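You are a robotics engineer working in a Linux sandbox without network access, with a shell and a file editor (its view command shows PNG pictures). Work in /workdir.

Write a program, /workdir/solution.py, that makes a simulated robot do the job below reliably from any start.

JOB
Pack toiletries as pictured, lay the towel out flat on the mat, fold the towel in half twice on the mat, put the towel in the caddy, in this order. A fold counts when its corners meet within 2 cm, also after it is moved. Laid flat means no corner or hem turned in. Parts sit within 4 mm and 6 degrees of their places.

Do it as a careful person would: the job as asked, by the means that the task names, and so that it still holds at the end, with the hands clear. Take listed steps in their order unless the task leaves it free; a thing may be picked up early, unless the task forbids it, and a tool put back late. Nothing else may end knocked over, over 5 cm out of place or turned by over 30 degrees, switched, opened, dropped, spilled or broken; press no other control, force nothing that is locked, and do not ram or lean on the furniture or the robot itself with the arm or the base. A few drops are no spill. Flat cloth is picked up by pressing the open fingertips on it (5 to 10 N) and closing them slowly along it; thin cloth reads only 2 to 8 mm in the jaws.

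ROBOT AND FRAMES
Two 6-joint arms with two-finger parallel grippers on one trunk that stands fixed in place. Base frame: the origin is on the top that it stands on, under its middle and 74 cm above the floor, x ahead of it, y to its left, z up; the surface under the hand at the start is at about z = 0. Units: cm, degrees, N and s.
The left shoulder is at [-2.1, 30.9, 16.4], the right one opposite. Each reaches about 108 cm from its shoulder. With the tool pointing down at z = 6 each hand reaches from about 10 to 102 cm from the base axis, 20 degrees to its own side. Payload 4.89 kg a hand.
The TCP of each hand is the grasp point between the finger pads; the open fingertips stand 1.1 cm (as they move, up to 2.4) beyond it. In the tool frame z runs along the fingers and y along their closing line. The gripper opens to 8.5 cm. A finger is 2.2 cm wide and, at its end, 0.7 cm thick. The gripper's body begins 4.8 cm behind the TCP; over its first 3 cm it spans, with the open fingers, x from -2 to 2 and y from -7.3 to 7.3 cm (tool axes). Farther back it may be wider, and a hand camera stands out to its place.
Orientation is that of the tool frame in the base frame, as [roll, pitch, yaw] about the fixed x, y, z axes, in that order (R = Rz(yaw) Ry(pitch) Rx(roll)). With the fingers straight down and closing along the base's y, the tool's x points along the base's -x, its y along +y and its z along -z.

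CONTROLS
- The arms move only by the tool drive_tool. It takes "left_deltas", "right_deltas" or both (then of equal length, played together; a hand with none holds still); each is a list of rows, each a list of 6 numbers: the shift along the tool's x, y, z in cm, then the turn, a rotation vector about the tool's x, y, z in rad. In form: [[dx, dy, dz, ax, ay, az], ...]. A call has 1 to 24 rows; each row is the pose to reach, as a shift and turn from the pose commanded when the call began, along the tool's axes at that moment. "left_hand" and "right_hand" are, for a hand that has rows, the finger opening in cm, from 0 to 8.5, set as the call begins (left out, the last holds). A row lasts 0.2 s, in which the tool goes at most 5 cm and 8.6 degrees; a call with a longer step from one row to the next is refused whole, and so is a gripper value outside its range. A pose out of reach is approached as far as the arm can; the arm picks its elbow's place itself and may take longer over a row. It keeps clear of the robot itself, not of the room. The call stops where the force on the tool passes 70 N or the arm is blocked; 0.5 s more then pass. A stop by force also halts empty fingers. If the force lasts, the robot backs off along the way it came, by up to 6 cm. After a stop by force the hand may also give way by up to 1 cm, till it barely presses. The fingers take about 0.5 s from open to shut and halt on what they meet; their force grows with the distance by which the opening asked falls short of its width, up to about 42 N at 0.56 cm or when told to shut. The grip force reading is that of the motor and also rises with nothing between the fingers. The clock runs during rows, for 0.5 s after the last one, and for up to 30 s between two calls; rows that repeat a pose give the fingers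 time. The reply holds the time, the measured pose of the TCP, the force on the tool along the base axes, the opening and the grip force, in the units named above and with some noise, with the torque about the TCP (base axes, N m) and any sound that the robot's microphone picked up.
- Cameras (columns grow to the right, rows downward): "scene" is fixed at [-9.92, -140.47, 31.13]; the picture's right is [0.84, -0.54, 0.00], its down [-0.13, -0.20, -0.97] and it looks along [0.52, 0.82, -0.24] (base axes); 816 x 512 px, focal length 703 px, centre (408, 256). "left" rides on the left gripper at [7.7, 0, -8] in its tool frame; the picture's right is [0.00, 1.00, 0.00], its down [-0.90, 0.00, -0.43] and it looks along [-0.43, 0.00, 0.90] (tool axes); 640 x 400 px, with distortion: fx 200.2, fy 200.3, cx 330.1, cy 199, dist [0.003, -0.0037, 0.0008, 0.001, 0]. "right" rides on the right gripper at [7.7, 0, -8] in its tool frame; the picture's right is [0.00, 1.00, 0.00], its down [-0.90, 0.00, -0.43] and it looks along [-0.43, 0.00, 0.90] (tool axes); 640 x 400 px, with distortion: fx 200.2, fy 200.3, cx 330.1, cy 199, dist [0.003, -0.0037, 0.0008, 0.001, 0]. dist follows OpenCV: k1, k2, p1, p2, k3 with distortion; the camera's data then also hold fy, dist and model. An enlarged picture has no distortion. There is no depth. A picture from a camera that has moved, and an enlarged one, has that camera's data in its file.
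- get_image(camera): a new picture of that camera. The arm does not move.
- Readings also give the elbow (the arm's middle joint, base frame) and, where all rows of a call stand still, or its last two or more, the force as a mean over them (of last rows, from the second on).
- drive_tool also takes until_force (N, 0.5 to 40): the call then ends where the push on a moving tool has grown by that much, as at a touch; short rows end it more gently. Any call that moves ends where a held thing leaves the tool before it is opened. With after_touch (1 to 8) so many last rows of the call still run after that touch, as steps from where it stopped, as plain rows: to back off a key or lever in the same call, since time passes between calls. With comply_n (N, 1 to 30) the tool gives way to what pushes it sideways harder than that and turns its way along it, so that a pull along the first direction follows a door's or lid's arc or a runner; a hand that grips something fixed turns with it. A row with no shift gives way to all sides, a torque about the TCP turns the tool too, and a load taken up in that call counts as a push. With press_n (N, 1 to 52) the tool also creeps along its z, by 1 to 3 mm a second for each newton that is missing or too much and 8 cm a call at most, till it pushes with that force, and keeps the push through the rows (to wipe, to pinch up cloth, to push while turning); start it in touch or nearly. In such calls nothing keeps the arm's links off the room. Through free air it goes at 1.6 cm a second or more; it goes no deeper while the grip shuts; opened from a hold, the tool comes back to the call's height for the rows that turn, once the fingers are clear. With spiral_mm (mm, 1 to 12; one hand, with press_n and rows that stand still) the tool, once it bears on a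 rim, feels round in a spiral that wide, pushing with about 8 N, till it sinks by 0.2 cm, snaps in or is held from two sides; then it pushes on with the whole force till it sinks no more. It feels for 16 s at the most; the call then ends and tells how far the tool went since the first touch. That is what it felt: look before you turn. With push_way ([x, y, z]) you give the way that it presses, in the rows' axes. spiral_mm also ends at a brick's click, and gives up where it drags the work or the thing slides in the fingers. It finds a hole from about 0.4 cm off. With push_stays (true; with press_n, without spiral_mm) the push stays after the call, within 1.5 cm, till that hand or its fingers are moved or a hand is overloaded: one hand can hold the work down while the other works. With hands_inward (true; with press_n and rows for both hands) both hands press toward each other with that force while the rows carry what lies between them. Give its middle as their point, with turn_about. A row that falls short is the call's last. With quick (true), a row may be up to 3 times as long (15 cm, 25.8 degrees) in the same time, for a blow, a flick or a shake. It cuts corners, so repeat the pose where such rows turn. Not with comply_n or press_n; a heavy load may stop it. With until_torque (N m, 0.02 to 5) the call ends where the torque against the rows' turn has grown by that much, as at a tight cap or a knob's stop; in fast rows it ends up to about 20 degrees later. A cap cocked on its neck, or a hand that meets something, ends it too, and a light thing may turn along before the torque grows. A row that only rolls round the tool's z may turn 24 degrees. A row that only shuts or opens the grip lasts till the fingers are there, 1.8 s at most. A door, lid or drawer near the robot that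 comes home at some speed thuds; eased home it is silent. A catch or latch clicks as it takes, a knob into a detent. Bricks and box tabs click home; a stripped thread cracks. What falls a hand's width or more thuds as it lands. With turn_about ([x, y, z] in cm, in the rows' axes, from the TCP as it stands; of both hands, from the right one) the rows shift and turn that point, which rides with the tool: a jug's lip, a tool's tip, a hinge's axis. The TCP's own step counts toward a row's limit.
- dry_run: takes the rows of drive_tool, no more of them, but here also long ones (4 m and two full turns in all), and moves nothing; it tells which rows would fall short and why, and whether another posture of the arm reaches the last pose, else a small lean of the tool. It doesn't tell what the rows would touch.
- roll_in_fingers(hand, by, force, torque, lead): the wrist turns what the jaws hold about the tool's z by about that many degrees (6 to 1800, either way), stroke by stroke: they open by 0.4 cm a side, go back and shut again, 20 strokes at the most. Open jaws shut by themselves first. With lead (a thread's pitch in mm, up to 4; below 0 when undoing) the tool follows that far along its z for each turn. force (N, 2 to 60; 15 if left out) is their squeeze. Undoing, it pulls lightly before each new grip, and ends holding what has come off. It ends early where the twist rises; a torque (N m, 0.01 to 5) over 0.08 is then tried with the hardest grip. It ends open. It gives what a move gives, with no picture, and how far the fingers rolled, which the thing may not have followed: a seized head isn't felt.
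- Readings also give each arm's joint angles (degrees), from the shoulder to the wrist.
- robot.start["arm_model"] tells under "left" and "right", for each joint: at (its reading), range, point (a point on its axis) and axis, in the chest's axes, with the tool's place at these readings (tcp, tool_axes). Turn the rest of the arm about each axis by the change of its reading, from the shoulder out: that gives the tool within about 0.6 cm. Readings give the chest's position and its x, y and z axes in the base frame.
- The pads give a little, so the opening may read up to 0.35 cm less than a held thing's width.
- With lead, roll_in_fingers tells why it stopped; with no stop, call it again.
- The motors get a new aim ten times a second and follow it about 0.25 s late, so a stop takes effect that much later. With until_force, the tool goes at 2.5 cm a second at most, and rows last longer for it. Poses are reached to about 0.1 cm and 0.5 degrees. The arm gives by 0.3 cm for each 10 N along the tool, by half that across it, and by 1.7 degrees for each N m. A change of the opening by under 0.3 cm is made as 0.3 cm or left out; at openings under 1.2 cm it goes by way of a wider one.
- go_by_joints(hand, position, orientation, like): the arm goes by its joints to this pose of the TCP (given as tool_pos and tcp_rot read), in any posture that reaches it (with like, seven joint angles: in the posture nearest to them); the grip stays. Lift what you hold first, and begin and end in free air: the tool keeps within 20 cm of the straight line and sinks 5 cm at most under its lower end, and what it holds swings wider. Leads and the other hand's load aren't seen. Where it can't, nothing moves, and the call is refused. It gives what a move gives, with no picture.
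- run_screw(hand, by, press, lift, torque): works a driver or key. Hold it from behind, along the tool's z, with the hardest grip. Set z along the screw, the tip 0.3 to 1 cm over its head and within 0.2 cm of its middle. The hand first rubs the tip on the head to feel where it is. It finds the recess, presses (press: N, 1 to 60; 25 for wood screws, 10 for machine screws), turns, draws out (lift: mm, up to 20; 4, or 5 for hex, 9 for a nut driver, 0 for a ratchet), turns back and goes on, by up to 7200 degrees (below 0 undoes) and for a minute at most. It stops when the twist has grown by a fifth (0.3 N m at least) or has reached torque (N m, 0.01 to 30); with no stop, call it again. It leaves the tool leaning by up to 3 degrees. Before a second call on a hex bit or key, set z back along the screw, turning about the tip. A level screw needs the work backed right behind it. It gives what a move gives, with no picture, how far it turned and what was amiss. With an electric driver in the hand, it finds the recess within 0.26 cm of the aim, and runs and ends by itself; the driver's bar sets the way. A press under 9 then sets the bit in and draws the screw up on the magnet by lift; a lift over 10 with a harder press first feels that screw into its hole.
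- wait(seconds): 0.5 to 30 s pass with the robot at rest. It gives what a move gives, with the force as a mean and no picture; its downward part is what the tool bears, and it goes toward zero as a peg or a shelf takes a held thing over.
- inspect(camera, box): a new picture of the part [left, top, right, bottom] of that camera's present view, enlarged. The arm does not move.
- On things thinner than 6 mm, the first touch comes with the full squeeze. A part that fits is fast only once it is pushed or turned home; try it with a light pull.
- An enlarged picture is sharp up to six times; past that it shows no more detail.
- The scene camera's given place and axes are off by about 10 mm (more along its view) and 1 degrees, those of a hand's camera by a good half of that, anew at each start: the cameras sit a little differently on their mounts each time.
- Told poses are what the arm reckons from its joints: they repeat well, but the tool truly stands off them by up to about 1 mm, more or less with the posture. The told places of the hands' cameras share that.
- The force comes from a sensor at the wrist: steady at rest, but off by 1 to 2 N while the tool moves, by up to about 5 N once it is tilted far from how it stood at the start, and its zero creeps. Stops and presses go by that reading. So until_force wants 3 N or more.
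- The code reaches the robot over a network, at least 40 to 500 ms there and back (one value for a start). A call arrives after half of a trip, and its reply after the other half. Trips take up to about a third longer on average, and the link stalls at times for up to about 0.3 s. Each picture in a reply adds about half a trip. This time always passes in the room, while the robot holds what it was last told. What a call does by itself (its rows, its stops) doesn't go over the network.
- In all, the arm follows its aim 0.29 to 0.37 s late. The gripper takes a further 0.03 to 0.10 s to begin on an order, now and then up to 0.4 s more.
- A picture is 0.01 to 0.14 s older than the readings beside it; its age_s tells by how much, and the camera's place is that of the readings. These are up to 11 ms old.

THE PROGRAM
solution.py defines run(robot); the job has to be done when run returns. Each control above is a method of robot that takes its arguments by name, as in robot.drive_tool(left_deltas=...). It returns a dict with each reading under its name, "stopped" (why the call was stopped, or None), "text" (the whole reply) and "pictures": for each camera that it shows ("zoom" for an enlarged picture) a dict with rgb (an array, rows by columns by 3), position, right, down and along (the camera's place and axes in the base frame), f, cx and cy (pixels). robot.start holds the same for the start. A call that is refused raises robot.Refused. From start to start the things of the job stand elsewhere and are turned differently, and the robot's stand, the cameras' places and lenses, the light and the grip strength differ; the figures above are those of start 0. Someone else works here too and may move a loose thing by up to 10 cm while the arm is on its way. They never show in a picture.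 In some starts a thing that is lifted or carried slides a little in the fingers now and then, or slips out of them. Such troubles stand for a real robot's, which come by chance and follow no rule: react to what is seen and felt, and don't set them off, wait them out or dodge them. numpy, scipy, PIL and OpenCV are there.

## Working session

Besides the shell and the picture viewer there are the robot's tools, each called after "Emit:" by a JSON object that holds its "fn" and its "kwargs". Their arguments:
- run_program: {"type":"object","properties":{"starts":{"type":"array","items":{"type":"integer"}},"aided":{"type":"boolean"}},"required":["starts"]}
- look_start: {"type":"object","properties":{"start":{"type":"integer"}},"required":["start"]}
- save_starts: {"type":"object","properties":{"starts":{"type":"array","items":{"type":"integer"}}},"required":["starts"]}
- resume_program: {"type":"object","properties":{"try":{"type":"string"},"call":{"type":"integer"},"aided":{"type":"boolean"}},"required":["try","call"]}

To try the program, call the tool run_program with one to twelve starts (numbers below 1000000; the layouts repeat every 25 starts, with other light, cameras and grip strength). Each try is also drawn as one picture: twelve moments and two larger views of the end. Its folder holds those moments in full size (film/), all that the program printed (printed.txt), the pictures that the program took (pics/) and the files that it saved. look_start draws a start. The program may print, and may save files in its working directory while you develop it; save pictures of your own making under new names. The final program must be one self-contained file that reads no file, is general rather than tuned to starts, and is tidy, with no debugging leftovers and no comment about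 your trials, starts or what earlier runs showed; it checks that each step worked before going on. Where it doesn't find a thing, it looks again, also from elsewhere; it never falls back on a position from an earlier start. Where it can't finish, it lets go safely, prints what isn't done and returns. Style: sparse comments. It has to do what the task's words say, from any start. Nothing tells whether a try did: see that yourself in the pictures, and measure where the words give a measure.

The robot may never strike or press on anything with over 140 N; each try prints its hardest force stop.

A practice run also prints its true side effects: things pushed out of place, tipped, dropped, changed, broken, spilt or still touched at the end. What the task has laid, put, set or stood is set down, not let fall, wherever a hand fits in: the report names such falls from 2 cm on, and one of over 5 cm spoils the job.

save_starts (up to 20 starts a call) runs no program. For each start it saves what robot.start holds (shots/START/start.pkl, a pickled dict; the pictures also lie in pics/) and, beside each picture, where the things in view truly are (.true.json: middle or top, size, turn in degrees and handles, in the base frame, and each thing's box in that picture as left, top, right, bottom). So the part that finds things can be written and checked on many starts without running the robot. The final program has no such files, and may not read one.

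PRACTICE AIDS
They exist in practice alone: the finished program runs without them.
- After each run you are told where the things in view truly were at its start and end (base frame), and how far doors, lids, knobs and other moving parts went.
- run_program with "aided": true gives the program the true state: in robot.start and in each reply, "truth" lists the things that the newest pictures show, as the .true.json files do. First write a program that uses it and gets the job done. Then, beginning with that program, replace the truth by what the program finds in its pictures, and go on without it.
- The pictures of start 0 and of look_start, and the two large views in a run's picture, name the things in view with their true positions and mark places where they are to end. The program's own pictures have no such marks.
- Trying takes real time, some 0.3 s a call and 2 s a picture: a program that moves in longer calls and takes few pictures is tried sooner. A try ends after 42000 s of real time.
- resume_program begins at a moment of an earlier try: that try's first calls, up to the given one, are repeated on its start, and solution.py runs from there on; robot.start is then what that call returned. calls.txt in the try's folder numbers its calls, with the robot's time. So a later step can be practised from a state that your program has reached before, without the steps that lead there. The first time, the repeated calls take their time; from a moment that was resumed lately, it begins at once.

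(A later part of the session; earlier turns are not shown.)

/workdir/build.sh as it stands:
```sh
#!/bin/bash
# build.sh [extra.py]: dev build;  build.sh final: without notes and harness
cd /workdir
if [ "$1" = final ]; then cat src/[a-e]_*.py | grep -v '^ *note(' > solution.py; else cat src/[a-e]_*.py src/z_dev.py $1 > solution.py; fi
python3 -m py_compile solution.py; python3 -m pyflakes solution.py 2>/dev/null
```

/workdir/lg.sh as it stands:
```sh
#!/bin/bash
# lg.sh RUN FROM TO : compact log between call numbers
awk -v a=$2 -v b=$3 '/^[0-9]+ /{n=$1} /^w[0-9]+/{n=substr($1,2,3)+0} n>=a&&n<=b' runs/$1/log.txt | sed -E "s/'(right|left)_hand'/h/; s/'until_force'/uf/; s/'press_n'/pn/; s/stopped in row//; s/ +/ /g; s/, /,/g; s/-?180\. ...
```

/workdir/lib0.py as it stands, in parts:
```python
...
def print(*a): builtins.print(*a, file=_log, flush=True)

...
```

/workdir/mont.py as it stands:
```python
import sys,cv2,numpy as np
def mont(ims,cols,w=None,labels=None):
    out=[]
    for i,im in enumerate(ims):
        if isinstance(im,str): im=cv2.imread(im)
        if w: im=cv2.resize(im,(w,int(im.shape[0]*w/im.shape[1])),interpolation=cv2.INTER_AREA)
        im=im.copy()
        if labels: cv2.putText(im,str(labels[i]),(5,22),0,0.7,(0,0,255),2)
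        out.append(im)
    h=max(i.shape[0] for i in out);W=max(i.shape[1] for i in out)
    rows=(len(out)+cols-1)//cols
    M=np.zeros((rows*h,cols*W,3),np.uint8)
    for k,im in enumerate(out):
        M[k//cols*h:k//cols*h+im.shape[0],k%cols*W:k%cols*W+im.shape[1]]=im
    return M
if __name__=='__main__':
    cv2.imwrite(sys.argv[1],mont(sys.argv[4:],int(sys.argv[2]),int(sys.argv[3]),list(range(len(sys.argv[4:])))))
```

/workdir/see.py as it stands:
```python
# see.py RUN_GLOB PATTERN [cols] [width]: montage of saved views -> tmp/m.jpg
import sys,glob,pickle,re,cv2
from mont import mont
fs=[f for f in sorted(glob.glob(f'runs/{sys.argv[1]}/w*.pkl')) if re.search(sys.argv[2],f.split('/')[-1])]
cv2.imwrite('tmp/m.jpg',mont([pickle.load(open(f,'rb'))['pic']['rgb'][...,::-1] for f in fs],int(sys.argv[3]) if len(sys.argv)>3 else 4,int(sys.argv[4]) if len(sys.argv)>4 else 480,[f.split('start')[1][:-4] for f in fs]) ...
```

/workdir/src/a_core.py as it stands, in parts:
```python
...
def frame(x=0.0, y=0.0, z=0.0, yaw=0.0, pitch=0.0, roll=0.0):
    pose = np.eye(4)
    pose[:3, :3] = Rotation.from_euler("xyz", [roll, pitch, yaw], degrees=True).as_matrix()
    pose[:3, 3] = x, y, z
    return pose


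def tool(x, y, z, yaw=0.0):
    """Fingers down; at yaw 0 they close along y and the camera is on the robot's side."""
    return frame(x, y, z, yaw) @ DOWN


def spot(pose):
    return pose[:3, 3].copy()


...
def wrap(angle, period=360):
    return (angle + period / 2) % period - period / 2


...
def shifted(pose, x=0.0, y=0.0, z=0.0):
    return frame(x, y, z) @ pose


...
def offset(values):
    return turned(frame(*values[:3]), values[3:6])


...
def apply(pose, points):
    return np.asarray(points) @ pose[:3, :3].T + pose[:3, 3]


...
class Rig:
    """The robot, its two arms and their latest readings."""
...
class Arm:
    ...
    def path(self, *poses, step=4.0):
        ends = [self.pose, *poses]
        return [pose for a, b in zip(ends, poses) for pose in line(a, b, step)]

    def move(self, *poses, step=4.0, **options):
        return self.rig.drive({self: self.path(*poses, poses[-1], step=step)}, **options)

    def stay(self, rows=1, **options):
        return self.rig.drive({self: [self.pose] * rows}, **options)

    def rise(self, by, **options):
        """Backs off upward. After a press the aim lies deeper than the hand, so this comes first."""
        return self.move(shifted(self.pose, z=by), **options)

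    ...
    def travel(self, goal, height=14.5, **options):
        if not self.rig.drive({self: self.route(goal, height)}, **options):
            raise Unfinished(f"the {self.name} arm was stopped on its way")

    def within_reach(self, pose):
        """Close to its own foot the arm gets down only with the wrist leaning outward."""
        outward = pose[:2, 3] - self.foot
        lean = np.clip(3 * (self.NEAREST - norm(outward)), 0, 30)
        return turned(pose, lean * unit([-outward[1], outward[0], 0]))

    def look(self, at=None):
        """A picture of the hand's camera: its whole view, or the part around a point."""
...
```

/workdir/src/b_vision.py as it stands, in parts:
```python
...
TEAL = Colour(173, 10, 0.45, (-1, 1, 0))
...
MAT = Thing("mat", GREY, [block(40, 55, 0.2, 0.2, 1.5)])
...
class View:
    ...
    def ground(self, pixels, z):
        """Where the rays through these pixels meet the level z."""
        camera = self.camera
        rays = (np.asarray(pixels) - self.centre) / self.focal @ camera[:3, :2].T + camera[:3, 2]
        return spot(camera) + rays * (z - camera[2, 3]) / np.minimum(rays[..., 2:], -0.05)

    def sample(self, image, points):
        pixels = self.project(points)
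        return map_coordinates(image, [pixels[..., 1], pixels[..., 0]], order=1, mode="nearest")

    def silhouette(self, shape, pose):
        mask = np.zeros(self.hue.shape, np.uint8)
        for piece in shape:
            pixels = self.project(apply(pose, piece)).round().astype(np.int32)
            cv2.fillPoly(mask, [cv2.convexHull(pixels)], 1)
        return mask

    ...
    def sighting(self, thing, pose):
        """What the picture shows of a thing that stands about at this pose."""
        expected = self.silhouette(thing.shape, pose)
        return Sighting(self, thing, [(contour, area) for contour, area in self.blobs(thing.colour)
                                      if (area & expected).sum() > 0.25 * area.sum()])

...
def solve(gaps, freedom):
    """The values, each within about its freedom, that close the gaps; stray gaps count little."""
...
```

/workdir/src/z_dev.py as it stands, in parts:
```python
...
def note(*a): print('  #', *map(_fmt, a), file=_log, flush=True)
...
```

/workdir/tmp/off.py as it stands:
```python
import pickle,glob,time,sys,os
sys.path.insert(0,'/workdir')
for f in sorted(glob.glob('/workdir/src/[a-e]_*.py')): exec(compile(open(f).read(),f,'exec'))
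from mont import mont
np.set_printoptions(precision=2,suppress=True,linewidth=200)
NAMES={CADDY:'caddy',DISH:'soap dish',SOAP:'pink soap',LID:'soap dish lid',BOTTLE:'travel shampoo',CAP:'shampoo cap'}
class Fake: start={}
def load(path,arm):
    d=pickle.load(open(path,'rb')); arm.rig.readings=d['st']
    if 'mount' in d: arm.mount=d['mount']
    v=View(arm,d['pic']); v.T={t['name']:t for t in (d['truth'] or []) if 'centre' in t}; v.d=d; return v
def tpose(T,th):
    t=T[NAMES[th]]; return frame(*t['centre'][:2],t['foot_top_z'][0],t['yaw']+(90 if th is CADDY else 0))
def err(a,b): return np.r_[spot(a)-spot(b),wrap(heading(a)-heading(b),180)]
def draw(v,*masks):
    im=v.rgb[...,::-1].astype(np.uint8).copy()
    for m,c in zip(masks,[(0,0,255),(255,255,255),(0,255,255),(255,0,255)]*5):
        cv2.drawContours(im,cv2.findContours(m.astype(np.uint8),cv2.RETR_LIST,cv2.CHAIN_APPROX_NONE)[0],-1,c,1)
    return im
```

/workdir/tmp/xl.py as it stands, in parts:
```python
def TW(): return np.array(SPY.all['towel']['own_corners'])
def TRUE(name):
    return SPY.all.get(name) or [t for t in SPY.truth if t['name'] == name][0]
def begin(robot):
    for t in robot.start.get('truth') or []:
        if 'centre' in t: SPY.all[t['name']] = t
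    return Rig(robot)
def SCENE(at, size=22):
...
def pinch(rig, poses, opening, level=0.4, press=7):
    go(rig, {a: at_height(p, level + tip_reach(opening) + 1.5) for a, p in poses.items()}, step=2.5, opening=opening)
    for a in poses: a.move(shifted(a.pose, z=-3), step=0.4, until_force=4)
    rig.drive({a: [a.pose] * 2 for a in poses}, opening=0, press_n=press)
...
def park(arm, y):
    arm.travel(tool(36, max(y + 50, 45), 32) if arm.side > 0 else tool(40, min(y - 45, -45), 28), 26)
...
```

View /workdir/tmp/m.jpg

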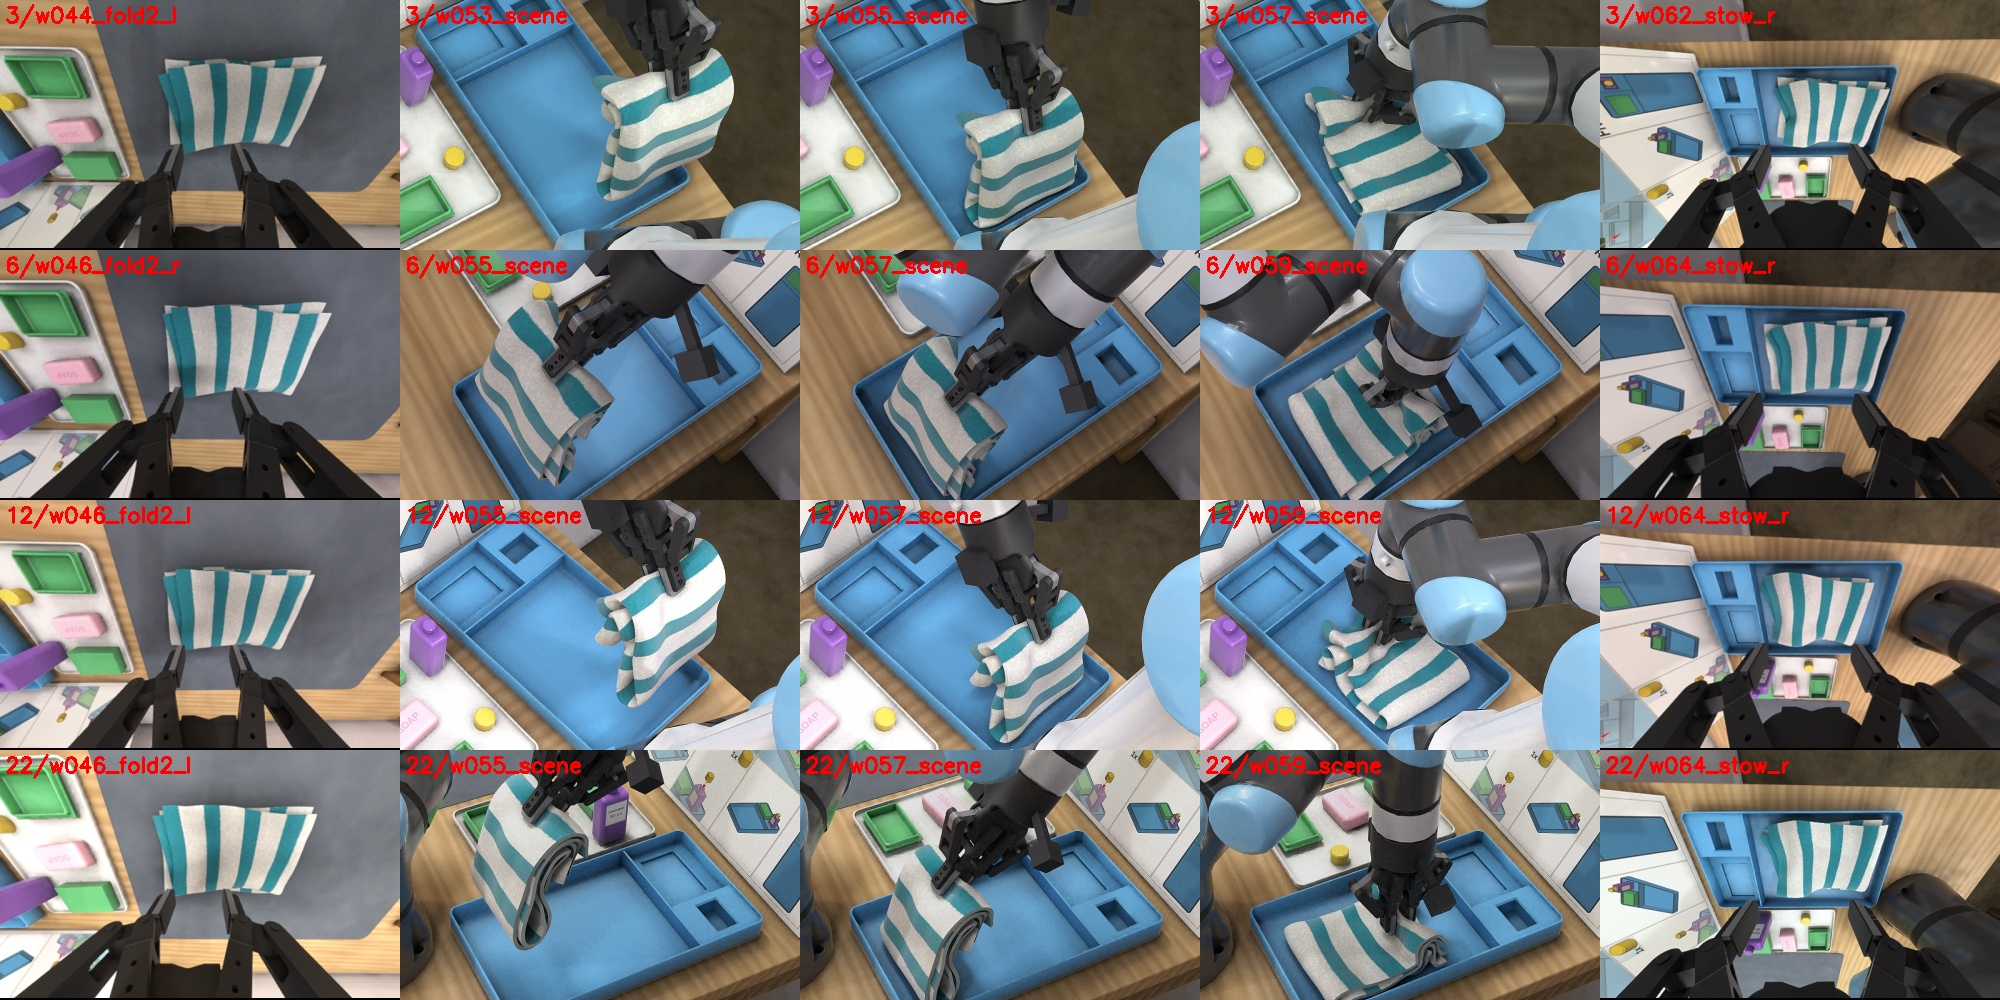

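```bash
cd /workdir && cat > tmp/x6.py <<'EOF'
def stow(rig, y, inset=4.8, opening=7, again=False, pics=True):
    arm = rig.right; c = TW(); left = np.array([0, 1., 0]); ahead = np.array([1., 0, 0])
    t = TRUE('caddy'); caddy = frame(*t['centre'][:2], 0, wrap(t['yaw'] + 90, 180))
    at = lambda x, z, lean=0: caddy @ frame(x, 1, z, 0, lean) @ tool(0, 0, 2.4, -90)
    park(rig.left, y)
    P = arm.within_reach(tool(c[1][0] + 5.8, c[:, 1].max() + inset, 9))
    arm.travel(P, 22, opening=opening); pinch(rig, {arm: P}, opening, 2); arm.rise(0.6)
    start = arm.pose
    arm.move(shifted(start, *left + (0, 0, 4)), shifted(start, *12 * left + (0, 0, 21)), shifted(start, *12 * left + (0, 0, 26)), step=2.5); note('STAGE hang')
    S = lambda: pics and SCENE(spot(caddy) + (-5, 0, 6), 20)
    arm.travel(at(4, 20, -15), 31)
    arm.move(at(4.5, 16, -15), at(-3, 10.5, 10), step=1.5); S()
    arm.move(at(-10, 7, 55), step=1.5); S()
    arm.move(at(-10.5, 3.8, 55), step=1); S()
    end = arm.within_reach(at(-9, 2.4) @ frame(z=2.4)) @ frame(z=-2.4)
    arm.move(end, step=1); S()
    arm.stay(3, press_n=6); arm.stay(3, opening=8.5, press_n=6); arm.rise(10)
    arm.move(at(-2, 14)); S(); arm.look(); note('STAGE stowed'); note('material in caddy', apply(inv(caddy), TW()))
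def dev_run2(robot):
    rig = begin(robot); SPY.get_image(camera='scene')
    stow(rig, TW()[1, 1] + 22)
EOF
echo "dev_run = dev_run2" > tmp/r2.py; ./build.sh "tmp/ids.py tmp/xl.py tmp/x5.py tmp/x6.py tmp/r2.py"
```

```text
(no output)
```

Emit:
{"fn": "resume_program", "kwargs": {"try": "030_start22", "call": 46, "aided": true}}

```text
start 22: the program ran to its end; ended at 126 s after 24 calls; force stops 0; side effects: none; picture: runs/031_start22/film.png
truly, at the start (base frame, cm): caddy middle [33.6, -51.5, 1.6], turned -89.0 degrees; soap dish middle [27.7, -28.7, 1.3], turned -88.0 degrees; pink soap middle [36.2, -28.4, 1.6], turned -83.0 degrees; travel shampoo middle [42.4, -36.4, 5.1], turned 2.0 degrees; soap dish lid middle [44.5, -28.2, 1.5], turned -88.0 degrees; shampoo cap middle [31.4, -36.7, 1.3], turned 92.0 degrees; towel middle [37.8, 19.6, 0.4], its own corners [[24.6, 42.9, 0.8], [23.2, -1.1, 0.4], [50.7, -3.1, 0.4], [50.7, 39.8, 1.3]], 100% lying open; mat top [38.5, 7.0, 0.2], turned -90.0 degrees; caddy top [28.9, -51.6, 0.4], turned -89.0 degrees; caddy leaflet middle [64.6, -42.0, 13.3], turned -90.0 degrees; white toiletry tray middle [36.3, -30.9, 0.6], turned -88.0 degrees; mosquito trap middle [46.9, 44.6, 6.8], turned -91.0 degrees
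truly, at the end (base frame, cm): caddy middle [33.6, -51.5, 1.6], turned -89.0 degrees; soap dish middle [27.7, -28.7, 1.3], turned -88.0 degrees; pink soap middle [36.2, -28.4, 1.6], turned -83.0 degrees; travel shampoo middle [42.4, -36.4, 5.1], turned 2.0 degrees; soap dish lid middle [44.5, -28.2, 1.5], turned -88.0 degrees; shampoo cap middle [31.4, -36.7, 1.3], turned 92.0 degrees; towel middle [25.4, -50.3, 2.2], its own corners [[18.1, -44.2, 2.6], [16.5, -45.3, 0.7], [17.4, -44.4, 1.3], [16.5, -45.6, 1.6]], 23% lying open; caddy top [28.9, -51.6, 0.4], turned -89.0 degrees; white toiletry tray middle [36.3, -30.9, 0.6], turned -88.0 degrees; emergency lantern middle [47.3, 56.4, 7.5], turned -90.0 degrees; wifi router middle [48.1, 67.8, 7.3], turned -90.0 degrees; mosquito trap middle [46.9, 44.6, 6.8], turned -91.0 degrees; green lead middle [32.0, 53.8, 0.2]; green small plug middle [34.2, 68.5, 0.5], turned 0.0 degrees; caddy leaflet middle [64.6, -42.0, 13.3], turned -90.0 degrees; charging chart middle [63.9, 79.0, 18.7], turned -90.0 degrees
```

```bash
cd /workdir && ./lg.sh 031_start22 7 30 130; python3 see.py '031_start*' 'w0' 3 640
```

```text
7 rise r t=101.0 p=[35.8,-6.5,4.29] r=[180.0,0.6,-180.0] F=[0.6,-0.3,4.3] o=1.76 g=30.9 
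 = towel [[29.9,-9.8,2.1],[30.4,-10.2,0.4],[29.9,-10.3,1.0],[31.0,-11.2,1.4]] 5.6 0.21
8 stow r t=104.8 p=[35.97,5.51,30.19] r=[-180.0,0.3,180.0] F=[-0.4,-0.1,-0.9] o=1.72 g=27.8 
 = towel [[30.1,1.9,28.2],[30.5,4.0,23.2],[30.0,2.5,25.2],[30.6,2.0,25.1]] 31.4 0.09
 # STAGE hang
9 stow r t=109.3 p=[36.88,-50.42,22.31] r=[165.3,0.2,91.3] F=[-0.9,0.1,0.2] o=1.64 g=25.3 
 = towel [[33.5,-44.8,19.6],[37.1,-44.9,14.8],[34.7,-44.8,16.5],[34.0,-45.4,16.6]] 23.3 0.09
10 stow r t=112.1 p=[31.03,-50.53,12.92] r=[-170.4,-0.3,90.3] F=[0.7,0.0,-0.4] o=1.6 g=23.8 
 = towel [[27.2,-44.6,11.4],[28.9,-44.9,5.5],[27.5,-44.5,7.7],[26.5,-45.3,8.1]] 14.1 0.14
13 stow r t=115.3 p=[25.59,-50.66,8.36] r=[-124.8,0.3,91.5] F=[3.7,-0.8,-2.1] o=1.4 g=37.2 
 = towel [[21.8,-44.8,9.7],[19.9,-45.1,2.9],[19.3,-44.5,6.3],[19.3,-45.4,7.2]] 10.1 0.17
15 stow r t=117.2 p=[24.99,-50.68,5.2] r=[-124.8,0.0,91.0] F=[2.7,-0.8,0.2] o=1.4 g=37.2 
 = towel [[21.2,-45.0,7.0],[18.1,-45.1,1.2],[18.5,-44.7,3.8],[18.6,-45.5,4.6]] 7.4 0.18
17 stow r t=119.5 p=[25.21,-51.06,5.17] r=[-164.0,-6.8,89.8] F=[-4.0,0.8,18.0] o=1.4 g=36.5 
 = towel [[21.7,-45.8,6.4],[19.5,-45.0,0.7],[20.0,-44.7,2.8],[19.8,-45.9,3.5]] 6.8 0.18
19 stow r t=120.9 p=[25.31,-51.05,5.38] r=[-164.4,-6.8,89.9] F=[-2.8,0.2,10.3] o=1.36 g=35.6 {pn: 6} 
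 = towel [[21.7,-45.6,6.3],[19.7,-45.1,0.7],[20.4,-44.6,2.6],[20.1,-45.8,3.3]] 6.9 0.18
20 stow r t=122.7 p=[25.29,-50.96,4.74] r=[-165.3,-7.3,90.0] F=[0.7,-0.1,-0.1] o=8.52 g=0.1 {pn: 6,h: 8.5} 
 = towel [[18.1,-44.2,2.5],[16.5,-45.3,0.7],[17.4,-44.4,1.3],[16.5,-45.6,1.6]] 5.9 0.23
21 rise r t=124.2 p=[25.31,-50.97,14.73] r=[-165.3,-7.3,90.0] F=[0.2,0.2,-1.0] o=8.52 g=0.0 
22 stow r t=125.8 p=[31.56,-50.51,16.44] r=[90.9] F=[-0.9,0.1,-0.1] o=8.52 g=0.0 
w024_stow_r
 # STAGE stowed
 # material in caddy [[-15.37 7.57 2.6 ] [-16.99 6.5 0.7 ] [-16.07 7.38 1.3 ] [-16.99 6.2 1.6 ]]
6
```

View /workdir/tmp/m.jpg

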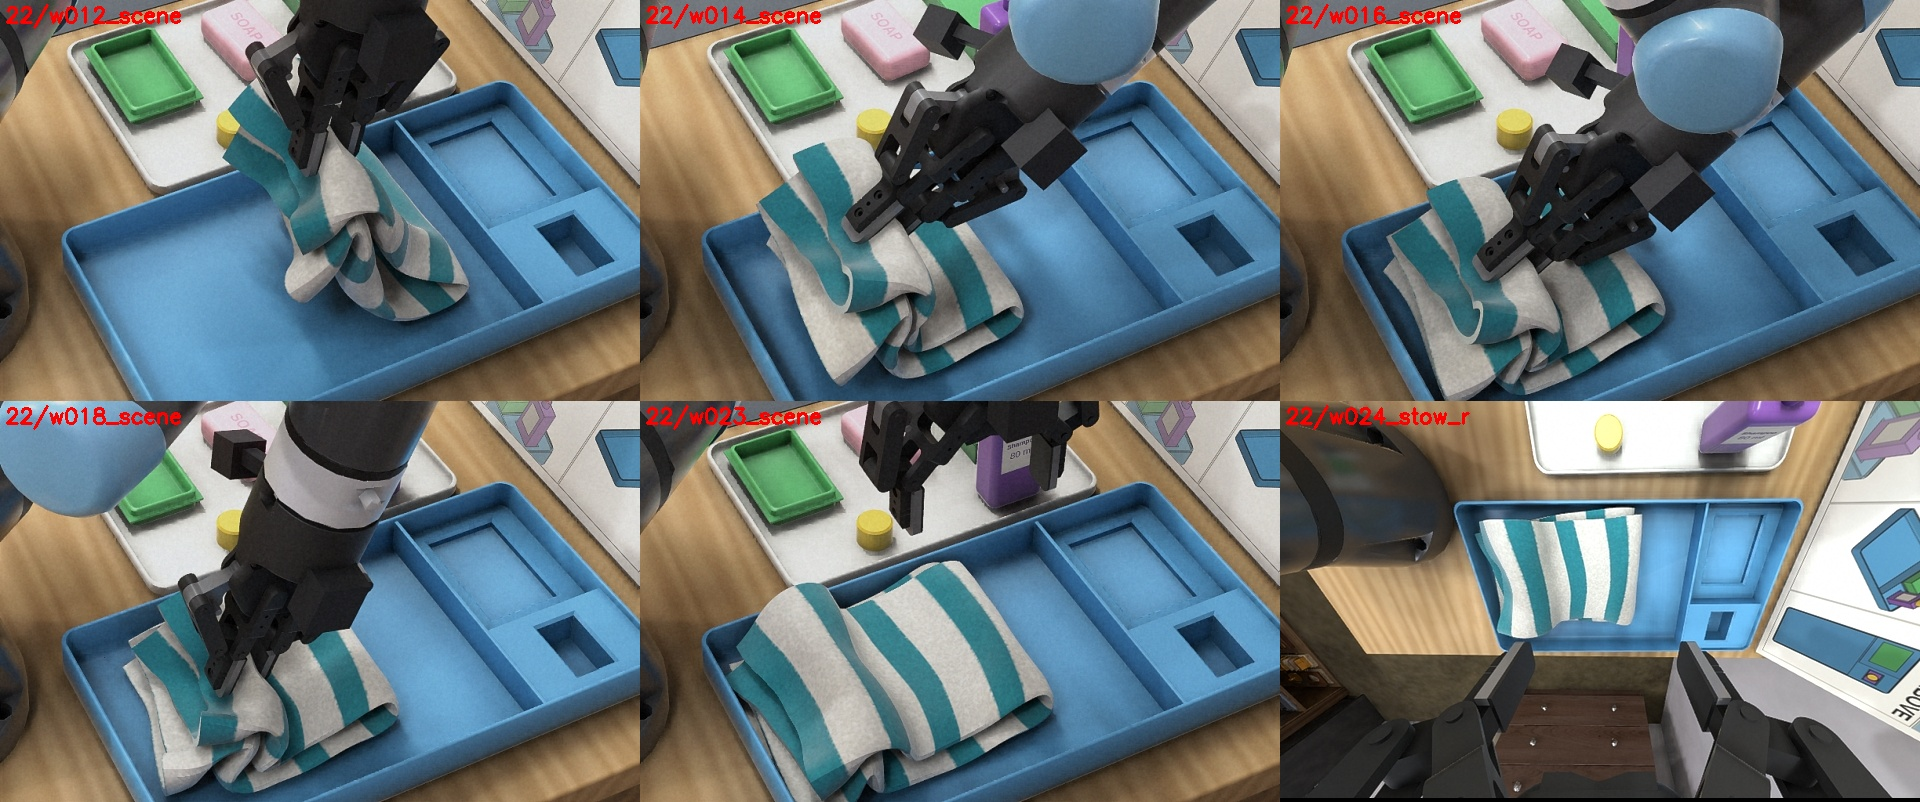

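```bash
cd /workdir; cat > tmp/t13.py <<'EOF'
exec(open('tmp/off.py').read())
def note(*a): pass
MY={0:-33,6:-33,14:-33,2:-3,8:-3,24:-3,4:7,22:7,3:17,12:17,16:17,19:22}
def towel_area(view, mat):
    teal = view.mask(TEAL)
    away = cv2.distanceTransform(1 - teal, cv2.DIST_L2, 3)
    whiteness = cv2.GaussianBlur(view.log @ np.float32([2, 1, -2]), (0, 0), 0.8)
    plain = view.neutral & (view.hand == 0) & (away > 3)
    between, around = whiteness[plain & (away < 12)], whiteness[plain & (view.silhouette(MAT.shape, mat) > 0)]
    white = view.neutral & (whiteness > 0.45 * np.percentile(between, 85) + 0.55 * np.percentile(around, 25))
    blend = (away < 5) & (abs(wrap(view.hue - TEAL.hue)) < 14) & (view.saturation > 0.28)
    mask = cv2.morphologyEx(teal | (white | blend) & (view.hand == 0), cv2.MORPH_CLOSE, np.ones((7, 7)))
    _, labels = cv2.connectedComponents(cv2.morphologyEx(mask, cv2.MORPH_OPEN, np.ones((3, 3))))
    shares = np.bincount(labels[teal > 0], minlength=labels.max() + 1)
    return ((labels > 0) & (shares[labels] > 0.05 * teal.sum())).astype(np.uint8)
def runs(pat):
  for d in sorted(glob.glob(pat)):
    s=int(d.split('start')[1]); rig=Rig(Fake()); mat=frame(38.5,MY[s]); V={}
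    for arm in (rig.left,rig.right):
        fs=sorted(glob.glob(f'{d}/w*fold*_{arm.name[0]}.pkl')); vs=[load(f,arm) for f in fs]
        cf=f'tmp/mount{s}{arm.name}.npy'
        if not os.path.exists(cf):
            S=[v.sighting(MAT,mat) for v in vs]; S=[x for x in S if len(x.outline)>20]
            def gaps(values):
                arm.mount=offset(values); return np.concatenate([x.gaps(mat) for x in S])
            gaps(solve(gaps,(0.7,)*6)); np.save(cf,arm.mount)
        arm.mount=np.load(cf)
        for f,v in zip(fs,vs):
            st=v.d['st']; v.pose=frame(*st[arm.name+'_tool_pos'],*st[arm.name+'_tcp_rot'][::-1]); v.c=np.array(v.T['towel']['own_corners']); V[f.split('/')[-1][:-4]]=v
    yield d,mat,dict(sorted(V.items()))
def outline(v,mat,level):
    cs,_=cv2.findContours(towel_area(v,mat),cv2.RETR_EXTERNAL,cv2.CHAIN_APPROX_NONE)
    return v.ground(np.vstack(cs)[:,0],level)
if __name__=='__main__':
  ims=[];L=[]
  for d,mat,V in runs('runs/0[23][09]_start*' and 'runs/030_*'):
    f1=[k for k in V if 'fold1' in k]; fin=V[f1[-1]].c
    for k in f1[2:4]:
        v=V[k]; sd=v.arm.side; p=outline(v,mat,0.5); cor=p[np.argmax(p@(-1,sd,0))]; t=v.c[0 if sd>0 else 1]
        q=outline(v,mat,1.2); s=((cor[1]-q[:,1])*sd>2)&((cor[1]-q[:,1])*sd<6); cr=q[s,0].max()
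        e=fin[3]-fin[0] if sd>0 else fin[2]-fin[1]
        print(d[5:],k,'cor err',(cor-t)[:2],'width %.2f'%(cr-cor[0]),'hand',(spot(v.pose)-cor)[:2],'final',e[:2])
        ims.append(draw(v,towel_area(v,mat))[100:340,140:500]); L.append(d[9:]+k)
  cv2.imwrite('tmp/m.jpg',mont(ims,6,330,L))
EOF
python3 tmp/t13.py
```

```text
030_start0 w020_fold1_l cor err [-0.03 -0.04] width 13.44 hand [ 7.29 -3.1 ] final [ 5.9 -0.2]
030_start0 w021_fold1_r cor err [-0.09  0.14] width 13.75 hand [6.85 1.66] final [ 5.  -0.9]
030_start12 w020_fold1_l cor err [-0.16 -0.26] width 13.58 hand [ 7.31 -3.02] final [ 0.2 -1.8]
030_start12 w021_fold1_r cor err [-0.12  0.21] width 13.56 hand [6.69 1.61] final [ 0.1 -0.6]
030_start19 w020_fold1_l cor err [-0.09 -0.13] width 13.71 hand [ 7.85 -2.96] final [ 7.5 -0.1]
030_start19 w021_fold1_r cor err [-0.21  0.25] width 13.53 hand [6.94 1.52] final [ 4.  -0.3]
030_start2 w020_fold1_l cor err [-0.14 -0.21] width 13.52 hand [ 6.98 -3.17] final [ 0.3 -1.7]
030_start2 w021_fold1_r cor err [-0.15  0.24] width 13.77 hand [7.05 1.52] final [-0.2 -0.6]
030_start22 w020_fold1_l cor err [-0.27 -0.2 ] width 13.65 hand [ 7.5  -3.17] final [ 0.6 -1.2]
030_start22 w021_fold1_r cor err [-0.2   0.29] width 13.71 hand [7.07 1.44] final [-0.3  0. ]
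030_start3 w020_fold1_l cor err [-0.19 -0.16] width 13.64 hand [ 7.5  -3.08] final [ 0.2 -0.8]
030_start3 w021_fold1_r cor err [-0.13  0.13] width 13.42 hand [6.76 1.71] final [-0.9  0.1]
030_start6 w020_fold1_l cor err [-0.15 -0.15] width 13.53 hand [ 7.06 -3.07] final [ 0.1 -1.1]
030_start6 w021_fold1_r cor err [0.02 0.13] width 13.69 hand [6.57 1.65] final [-0.6  0. ]
030_start8 w020_fold1_l cor err [-0.09 -0.09] width 13.58 hand [ 7.41 -3.12] final [7.1 0.4]
030_start8 w021_fold1_r cor err [-0.1   0.12] width 13.56 hand [6.88 1.57] final [ 2.1 -0.1]
```

View /workdir/tmp/m.jpg

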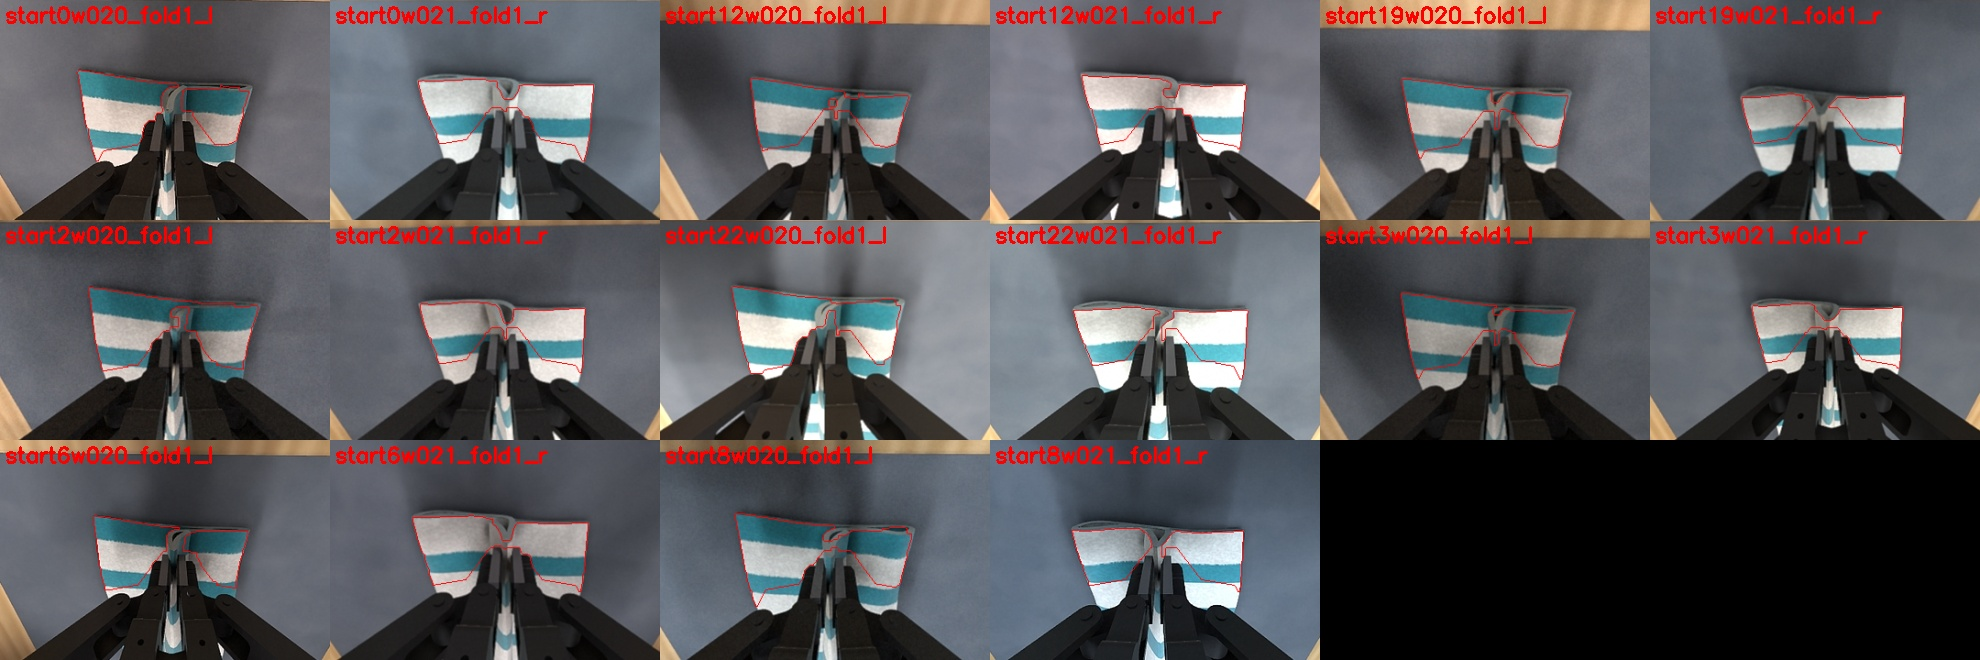

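```bash
cd /workdir && cat > tmp/t14.py <<'EOF'
__name__='x'; exec(open('tmp/t13.py').read())
def top_view(v,img,x0,x1,y0,y1,z,res=0.1):
    g=np.stack(np.meshgrid(np.arange(x0,x1,res),np.arange(y0,y1,res),[z],indexing='ij'),-1)[:,:,0]
    return v.sample(img,g)
ims=[];L=[]
for pat in ('runs/030_*','runs/029_*'):
  for d,mat,V in runs(pat):
    f2=[k for k in V if 'fold2' in k]; fin=V[f2[-1]].c
    v=V[f2[1]]; p=outline(v,mat,0.8); cor=p[np.argmax(p@(-1,-1,0))]
    q=outline(v,mat,1.6)-cor
    w=[q[(q[:,0]>a)&(q[:,0]<a+3),1].max(initial=0) for a in (1,5,8)]
    print(d[5:],'cor',(cor-v.c[1])[:2],'len',np.array(w),'hand',(spot(v.pose)-v.c[1])[:2],'held c0',(v.c[0]-v.c[1]),'final',(fin[0]-fin[1])[:2],(fin[3]-fin[1])[:2],'minx %.1f'%q[:,0].min())
    if '030' in d:
      for k in f2[:2]+f2[3:]: ims.append(draw(V[k],towel_area(V[k],mat))[70:310,150:550]); L.append(d[9:]+k)
cv2.imwrite('tmp/m.jpg',mont(ims,6,330,L))
EOF
python3 tmp/t14.py
```

```text
030_start0 cor [0.09 0.08] len [31.46 29.04 27.06] hand [5.63 8.77] held c0 [-5.7 19.2 -0.1] final [-5.8 19. ] [10.7  3.9] minx -5.5
030_start12 cor [ 0.24 -0.85] len [23.34 23.02 22.84] hand [5.4  8.98] held c0 [-0.7  9.9  4. ] final [-0.4  1.5] [ 0.7 -0.6] minx -1.2
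030_start19 cor [-0.07  0.14] len [23.45 23.93 24.15] hand [3.05 9.67] held c0 [-0.4 10.6  3.8] final [-1.2  4.5] [9.1 5.6] minx -1.5
030_start2 cor [ 0.07 -1.18] len [23.35 22.97 22.77] hand [3.49 9.5 ] held c0 [-0.6 12.6  3.5] final [-2.3  9.5] [0.  2.9] minx -1.2
030_start22 cor [-0.06 -0.58] len [23.11 22.86 22.77] hand [3.36 8.81] held c0 [-0.3 10.4  3. ] final [-0.8  0.9] [ 0.3 -0.9] minx -0.8
030_start3 cor [-0.69 -0.49] len [23.15 23.06 22.94] hand [5.36 8.64] held c0 [ 0.  10.6  3.6] final [0.3 0.4] [ 1.2 -1.2] minx -0.5
030_start6 cor [-0.34 -0.59] len [23.66 23.22 23.2 ] hand [5.35 8.55] held c0 [ 0.5 11.4  3.9] final [-0.3  1. ] [ 0.5 -0.4] minx -0.6
030_start8 cor [-0.59 -0.47] len [23.51 24.19 24.49] hand [2.72 8.53] held c0 [-0.8  9.7  3.3] final [2.1 0.4] [6.  0.6] minx -2.0
029_start0 cor [0.06 0.11] len [22.03 22.17 22.17] hand [5.73 8.33] held c0 [ 0.9 11.4  3.2] final [ 2.  -1.2] [ 8.  -1.3] minx -0.8
029_start12 cor [0.01 0.05] len [17.81 15.89 18.9 ] hand [ 5.39 13.62] held c0 [-5.1 23.1 -0.1] final [-5.2 23.2] [ 4.  12.2] minx -2.0
029_start14 cor [-0.05  0.1 ] len [13.62 10.28 12.79] hand [6.22 8.7 ] held c0 [-8.8 19.5 -0.1] final [-8.8 19.5] [6.1 4.1] minx -7.6
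029_start16 cor [-0.08  0.12] len [22.27 22.37 22.43] hand [5.66 8.21] held c0 [ 1.4 11.4  2.3] final [1.  0.8] [ 7.4 -0.3] minx -0.8
029_start19 cor [0.01 0.08] len [22.3  22.43 22.51] hand [5.46 8.26] held c0 [ 0.3 10.9  3.9] final [ 1.6 -0.2] [ 7.6 -0.7] minx -0.9
029_start2 cor [0.05 0.03] len [16.97 16.31 17.23] hand [ 5.3  12.48] held c0 [-4.3 24.7 -0.1] final [-4.2 24.9] [ 5.6 14.7] minx -0.6
029_start22 cor [-0.01  0.06] len [24.86 24.91 25.02] hand [5.65 8.81] held c0 [10.  23.2  2.4] final [ 9.4 20.7] [7.8 0.2] minx -0.6
029_start24 cor [-0.06  0.1 ] len [22.36 22.41 22.5 ] hand [5.63 8.66] held c0 [ 0.3 10.4  2.6] final [1.2 1.2] [7.7 0. ] minx -0.9
029_start3 cor [-1.09  0.06] len [14.65 11.61 13.8 ] hand [5.78 9.13] held c0 [ 3.2 12.3  3.2] final [1.4 1.9] [ 4.2 -0.7] minx 0.3
029_start4 cor [-0.26 -1.67] len [35.85 35.38 35.78] hand [5.43 9.94] held c0 [ 0.3 44.1  0. ] final [ 0.3 44.1] [ 0.1 42.1] minx -0.1
029_start6 cor [ 0.1  -0.01] len [25.34 25.69 25.7 ] hand [5.8  8.93] held c0 [ 9.3 24.1  2.1] final [ 9.2 23.1] [7.  1.9] minx -0.6
029_start8 cor [0.13 0.1 ] len [13.45 11.62 13.78] hand [5.52 9.21] held c0 [-10.9  19.5  -0.1] final [-10.9  19.5] [5.8 9.5] minx -10.2
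```

View /workdir/tmp/m.jpg

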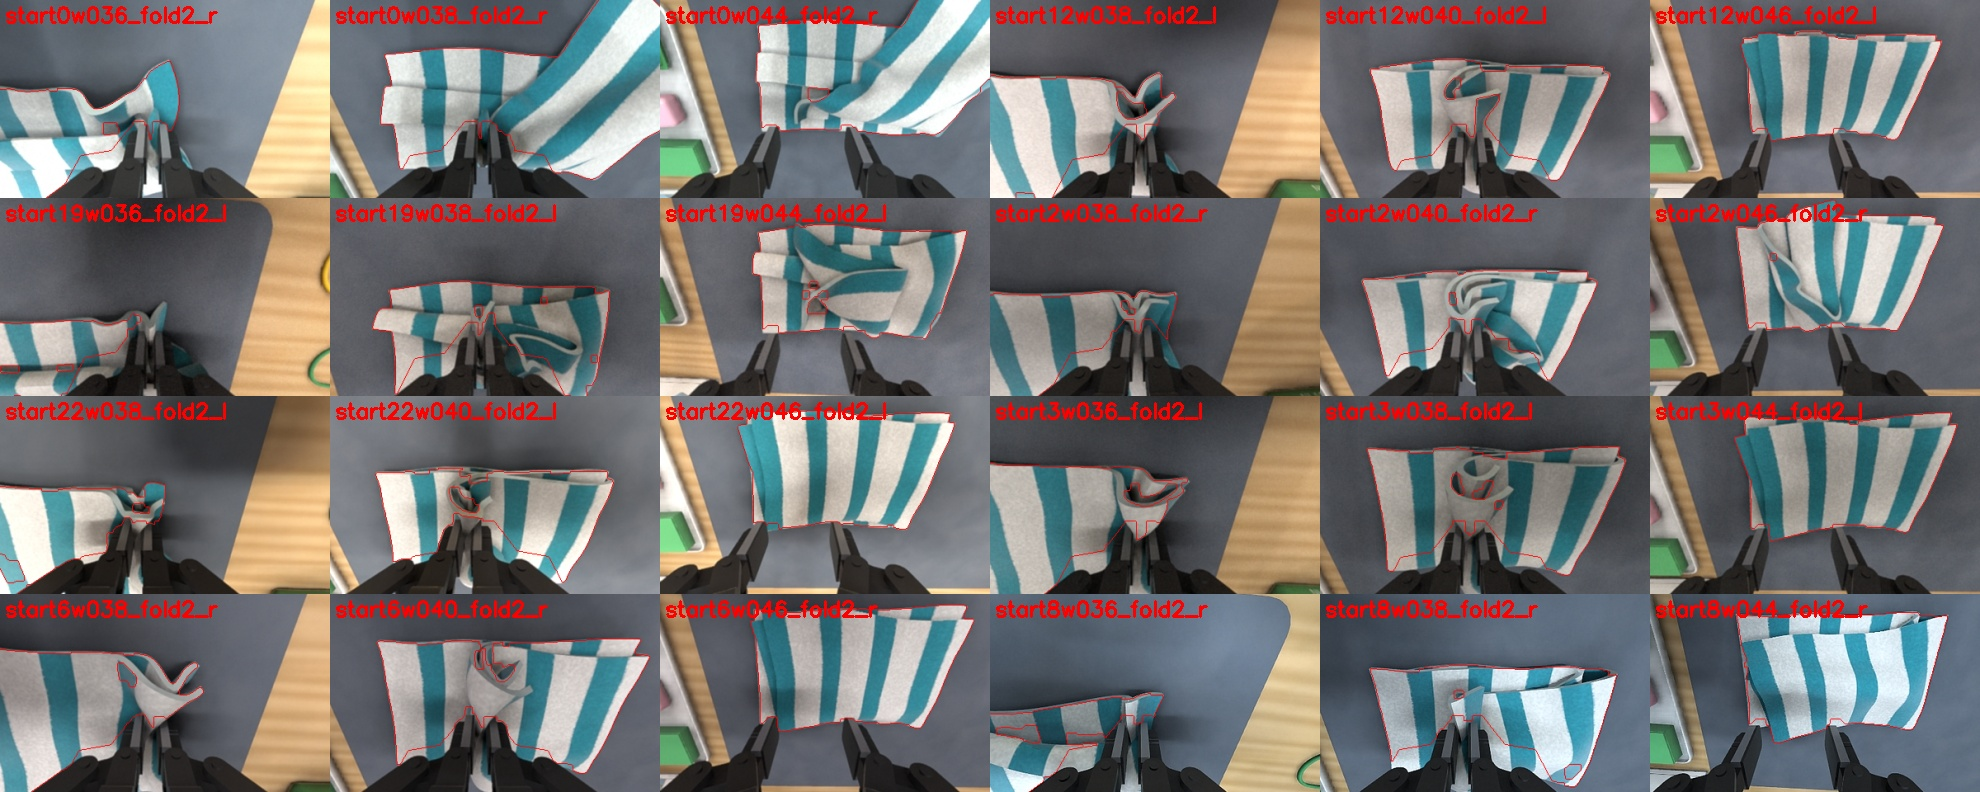

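```bash
cd /workdir && grep -l "left the tool" runs/02[2-9]*/log.txt runs/03*/log.txt; grep -h "left the tool" runs/02[2-9]*/log.txt runs/03*/log.txt | cut -c1-150; cat > tmp/t15.py <<'EOF'
__name__='x'; exec(open('tmp/t13.py').read())
def jog(v,mat,level):
    area=towel_area(v,mat)
    g=np.stack(np.meshgrid(np.arange(-22,22,.1),np.arange(-30,30,.1),[level],indexing='ij'),-1)[:,:,0]; g=apply(mat,g)
    inner=cv2.erode((v.sample(area*(1-v.hand).astype(np.float32),g)>.5).astype(np.uint8),np.ones((25,25)))>0
    st=cv2.GaussianBlur(v.sample(v.log[...,1]-v.log[...,0],g),(0,0),1.5); gx,gy=np.abs(np.gradient(st))
    e=(np.hypot(gx,gy)>0.04)&inner; j=e&(gx>gy)
    im=np.dstack([v.sample(v.rgb[...,k],g) for k in (2,1,0)]).astype(np.uint8); im[j]=(0,0,255)
    return 100*j.sum()/(e.sum()+1),im[60:300][::-1,::-1].copy()
ims=[];L=[]
for pat in ('runs/030_*','runs/029_*'):
  for d,mat,V in runs(pat):
    f1=[k for k in V if 'fold1' in k][-2:]; f2=[k for k in V if 'fold2' in k][-1]
    c=V[f1[0]].c; r=[jog(V[k],mat,1.3) for k in f1]+[jog(V[f2],mat,2.5)]; c2=V[f2].c
    print(d[5:],'once %.1f %.1f'%((c[3]-c[0])[0],(c[2]-c[1])[0]),'twice',(c2[0]-c2[1])[:2],np.array([x[0] for x in r]))
    if '030' in d and len(ims)<15: ims+=[x[1] for x in r]; L+=[d[9:]]*3
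cv2.imwrite('tmp/m.jpg',mont(ims,3,500,L))
EOF
python3 tmp/t15.py
```

```text
runs/022_start2/log.txt
runs/022_start22/log.txt
runs/025_start9/log.txt
86 rise r t=167.7 p=[37.98, -44.23, 3.07] r=[179.7, 0.1, 89.6] F=[0.4, 1.0, -0.6] o=0.0 g=31.2  STOP row 2 (right hand): the held thing left the tool;
85 pinch r t=161.8 p=[36.38, -33.81, 2.78] r=[-179.8, 0.0, 90.2] F=[-1.3, -0.1, 6.0] o=0.0 g=28.1 {'press_n': 7, 'right_hand': 0.0} STOP row 1 (right 
86 rise r t=162.7 p=[36.38, -33.8, 3.15] r=[-179.8, 0.0, 90.2] F=[-1.0, 0.0, -0.4] o=0.0 g=28.9  STOP row 2 (right hand): the held thing left the tool
33 go l t=90.1 p=[41.31, -2.03, 11.69] r=[-179.3, -0.1, 91.4] F=[-0.5, -0.2, 0.2] o=0.0 g=26.7  STOP row 7 (left hand): the held thing left the tool; 
33 go r t=90.1 p=[42.32, -40.09, 11.85] r=[-179.9, 0.2, -88.5] F=[0.2, 0.3, -0.7] o=0.44 g=32.8  STOP row 7 (left hand): the held thing left the tool;
030_start0 once 5.9 5.0 twice [-5.8 19. ] [15.4  17.95 21.06]
030_start12 once 0.2 0.1 twice [-0.4  1.5] [0. 0. 0.]
030_start19 once 7.5 4.0 twice [-1.2  4.5] [14.36 14.98 50.28]
030_start2 once 0.3 -0.2 twice [-2.3  9.5] [ 0.  0. 10.]
030_start22 once 0.6 -0.3 twice [-0.8  0.9] [0.   0.   0.07]
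030_start3 once 0.2 -0.9 twice [0.3 0.4] [0.  0.  1.5]
030_start6 once 0.1 -0.6 twice [-0.3  1. ] [0.   0.   1.84]
030_start8 once 7.1 2.1 twice [2.1 0.4] [13.38 18.87 12.83]
029_start0 once 7.7 5.0 twice [ 2.  -1.2] [19.42 19.12  3.7 ]
029_start12 once 8.3 9.1 twice [-5.2 23.2] [16.71 17.53 51.19]
029_start14 once 8.1 6.8 twice [-8.8 19.5] [19.6  24.42 68.88]
029_start16 once 7.3 6.2 twice [1.  0.8] [11.32 15.95  4.11]
029_start19 once 7.8 6.7 twice [ 1.6 -0.2] [16.8  18.05  4.1 ]
029_start2 once 8.5 7.9 twice [-4.2 24.9] [26.27 16.57 42.96]
029_start22 once 8.7 8.0 twice [ 9.4 20.7] [16.71 34.21 59.18]
029_start24 once 7.6 5.1 twice [1.2 1.2] [21.4  16.31 10.24]
029_start3 once 0.4 -0.8 twice [1.4 1.9] [ 0.    0.   28.74]
029_start4 once -0.2 0.6 twice [ 0.3 44.1] [0.   0.   0.52]
029_start6 once 8.0 7.8 twice [ 9.2 23.1] [22.78 34.62 51.41]
029_start8 once 7.2 7.0 twice [-10.9  19.5] [17.33 22.89 50.92]
```

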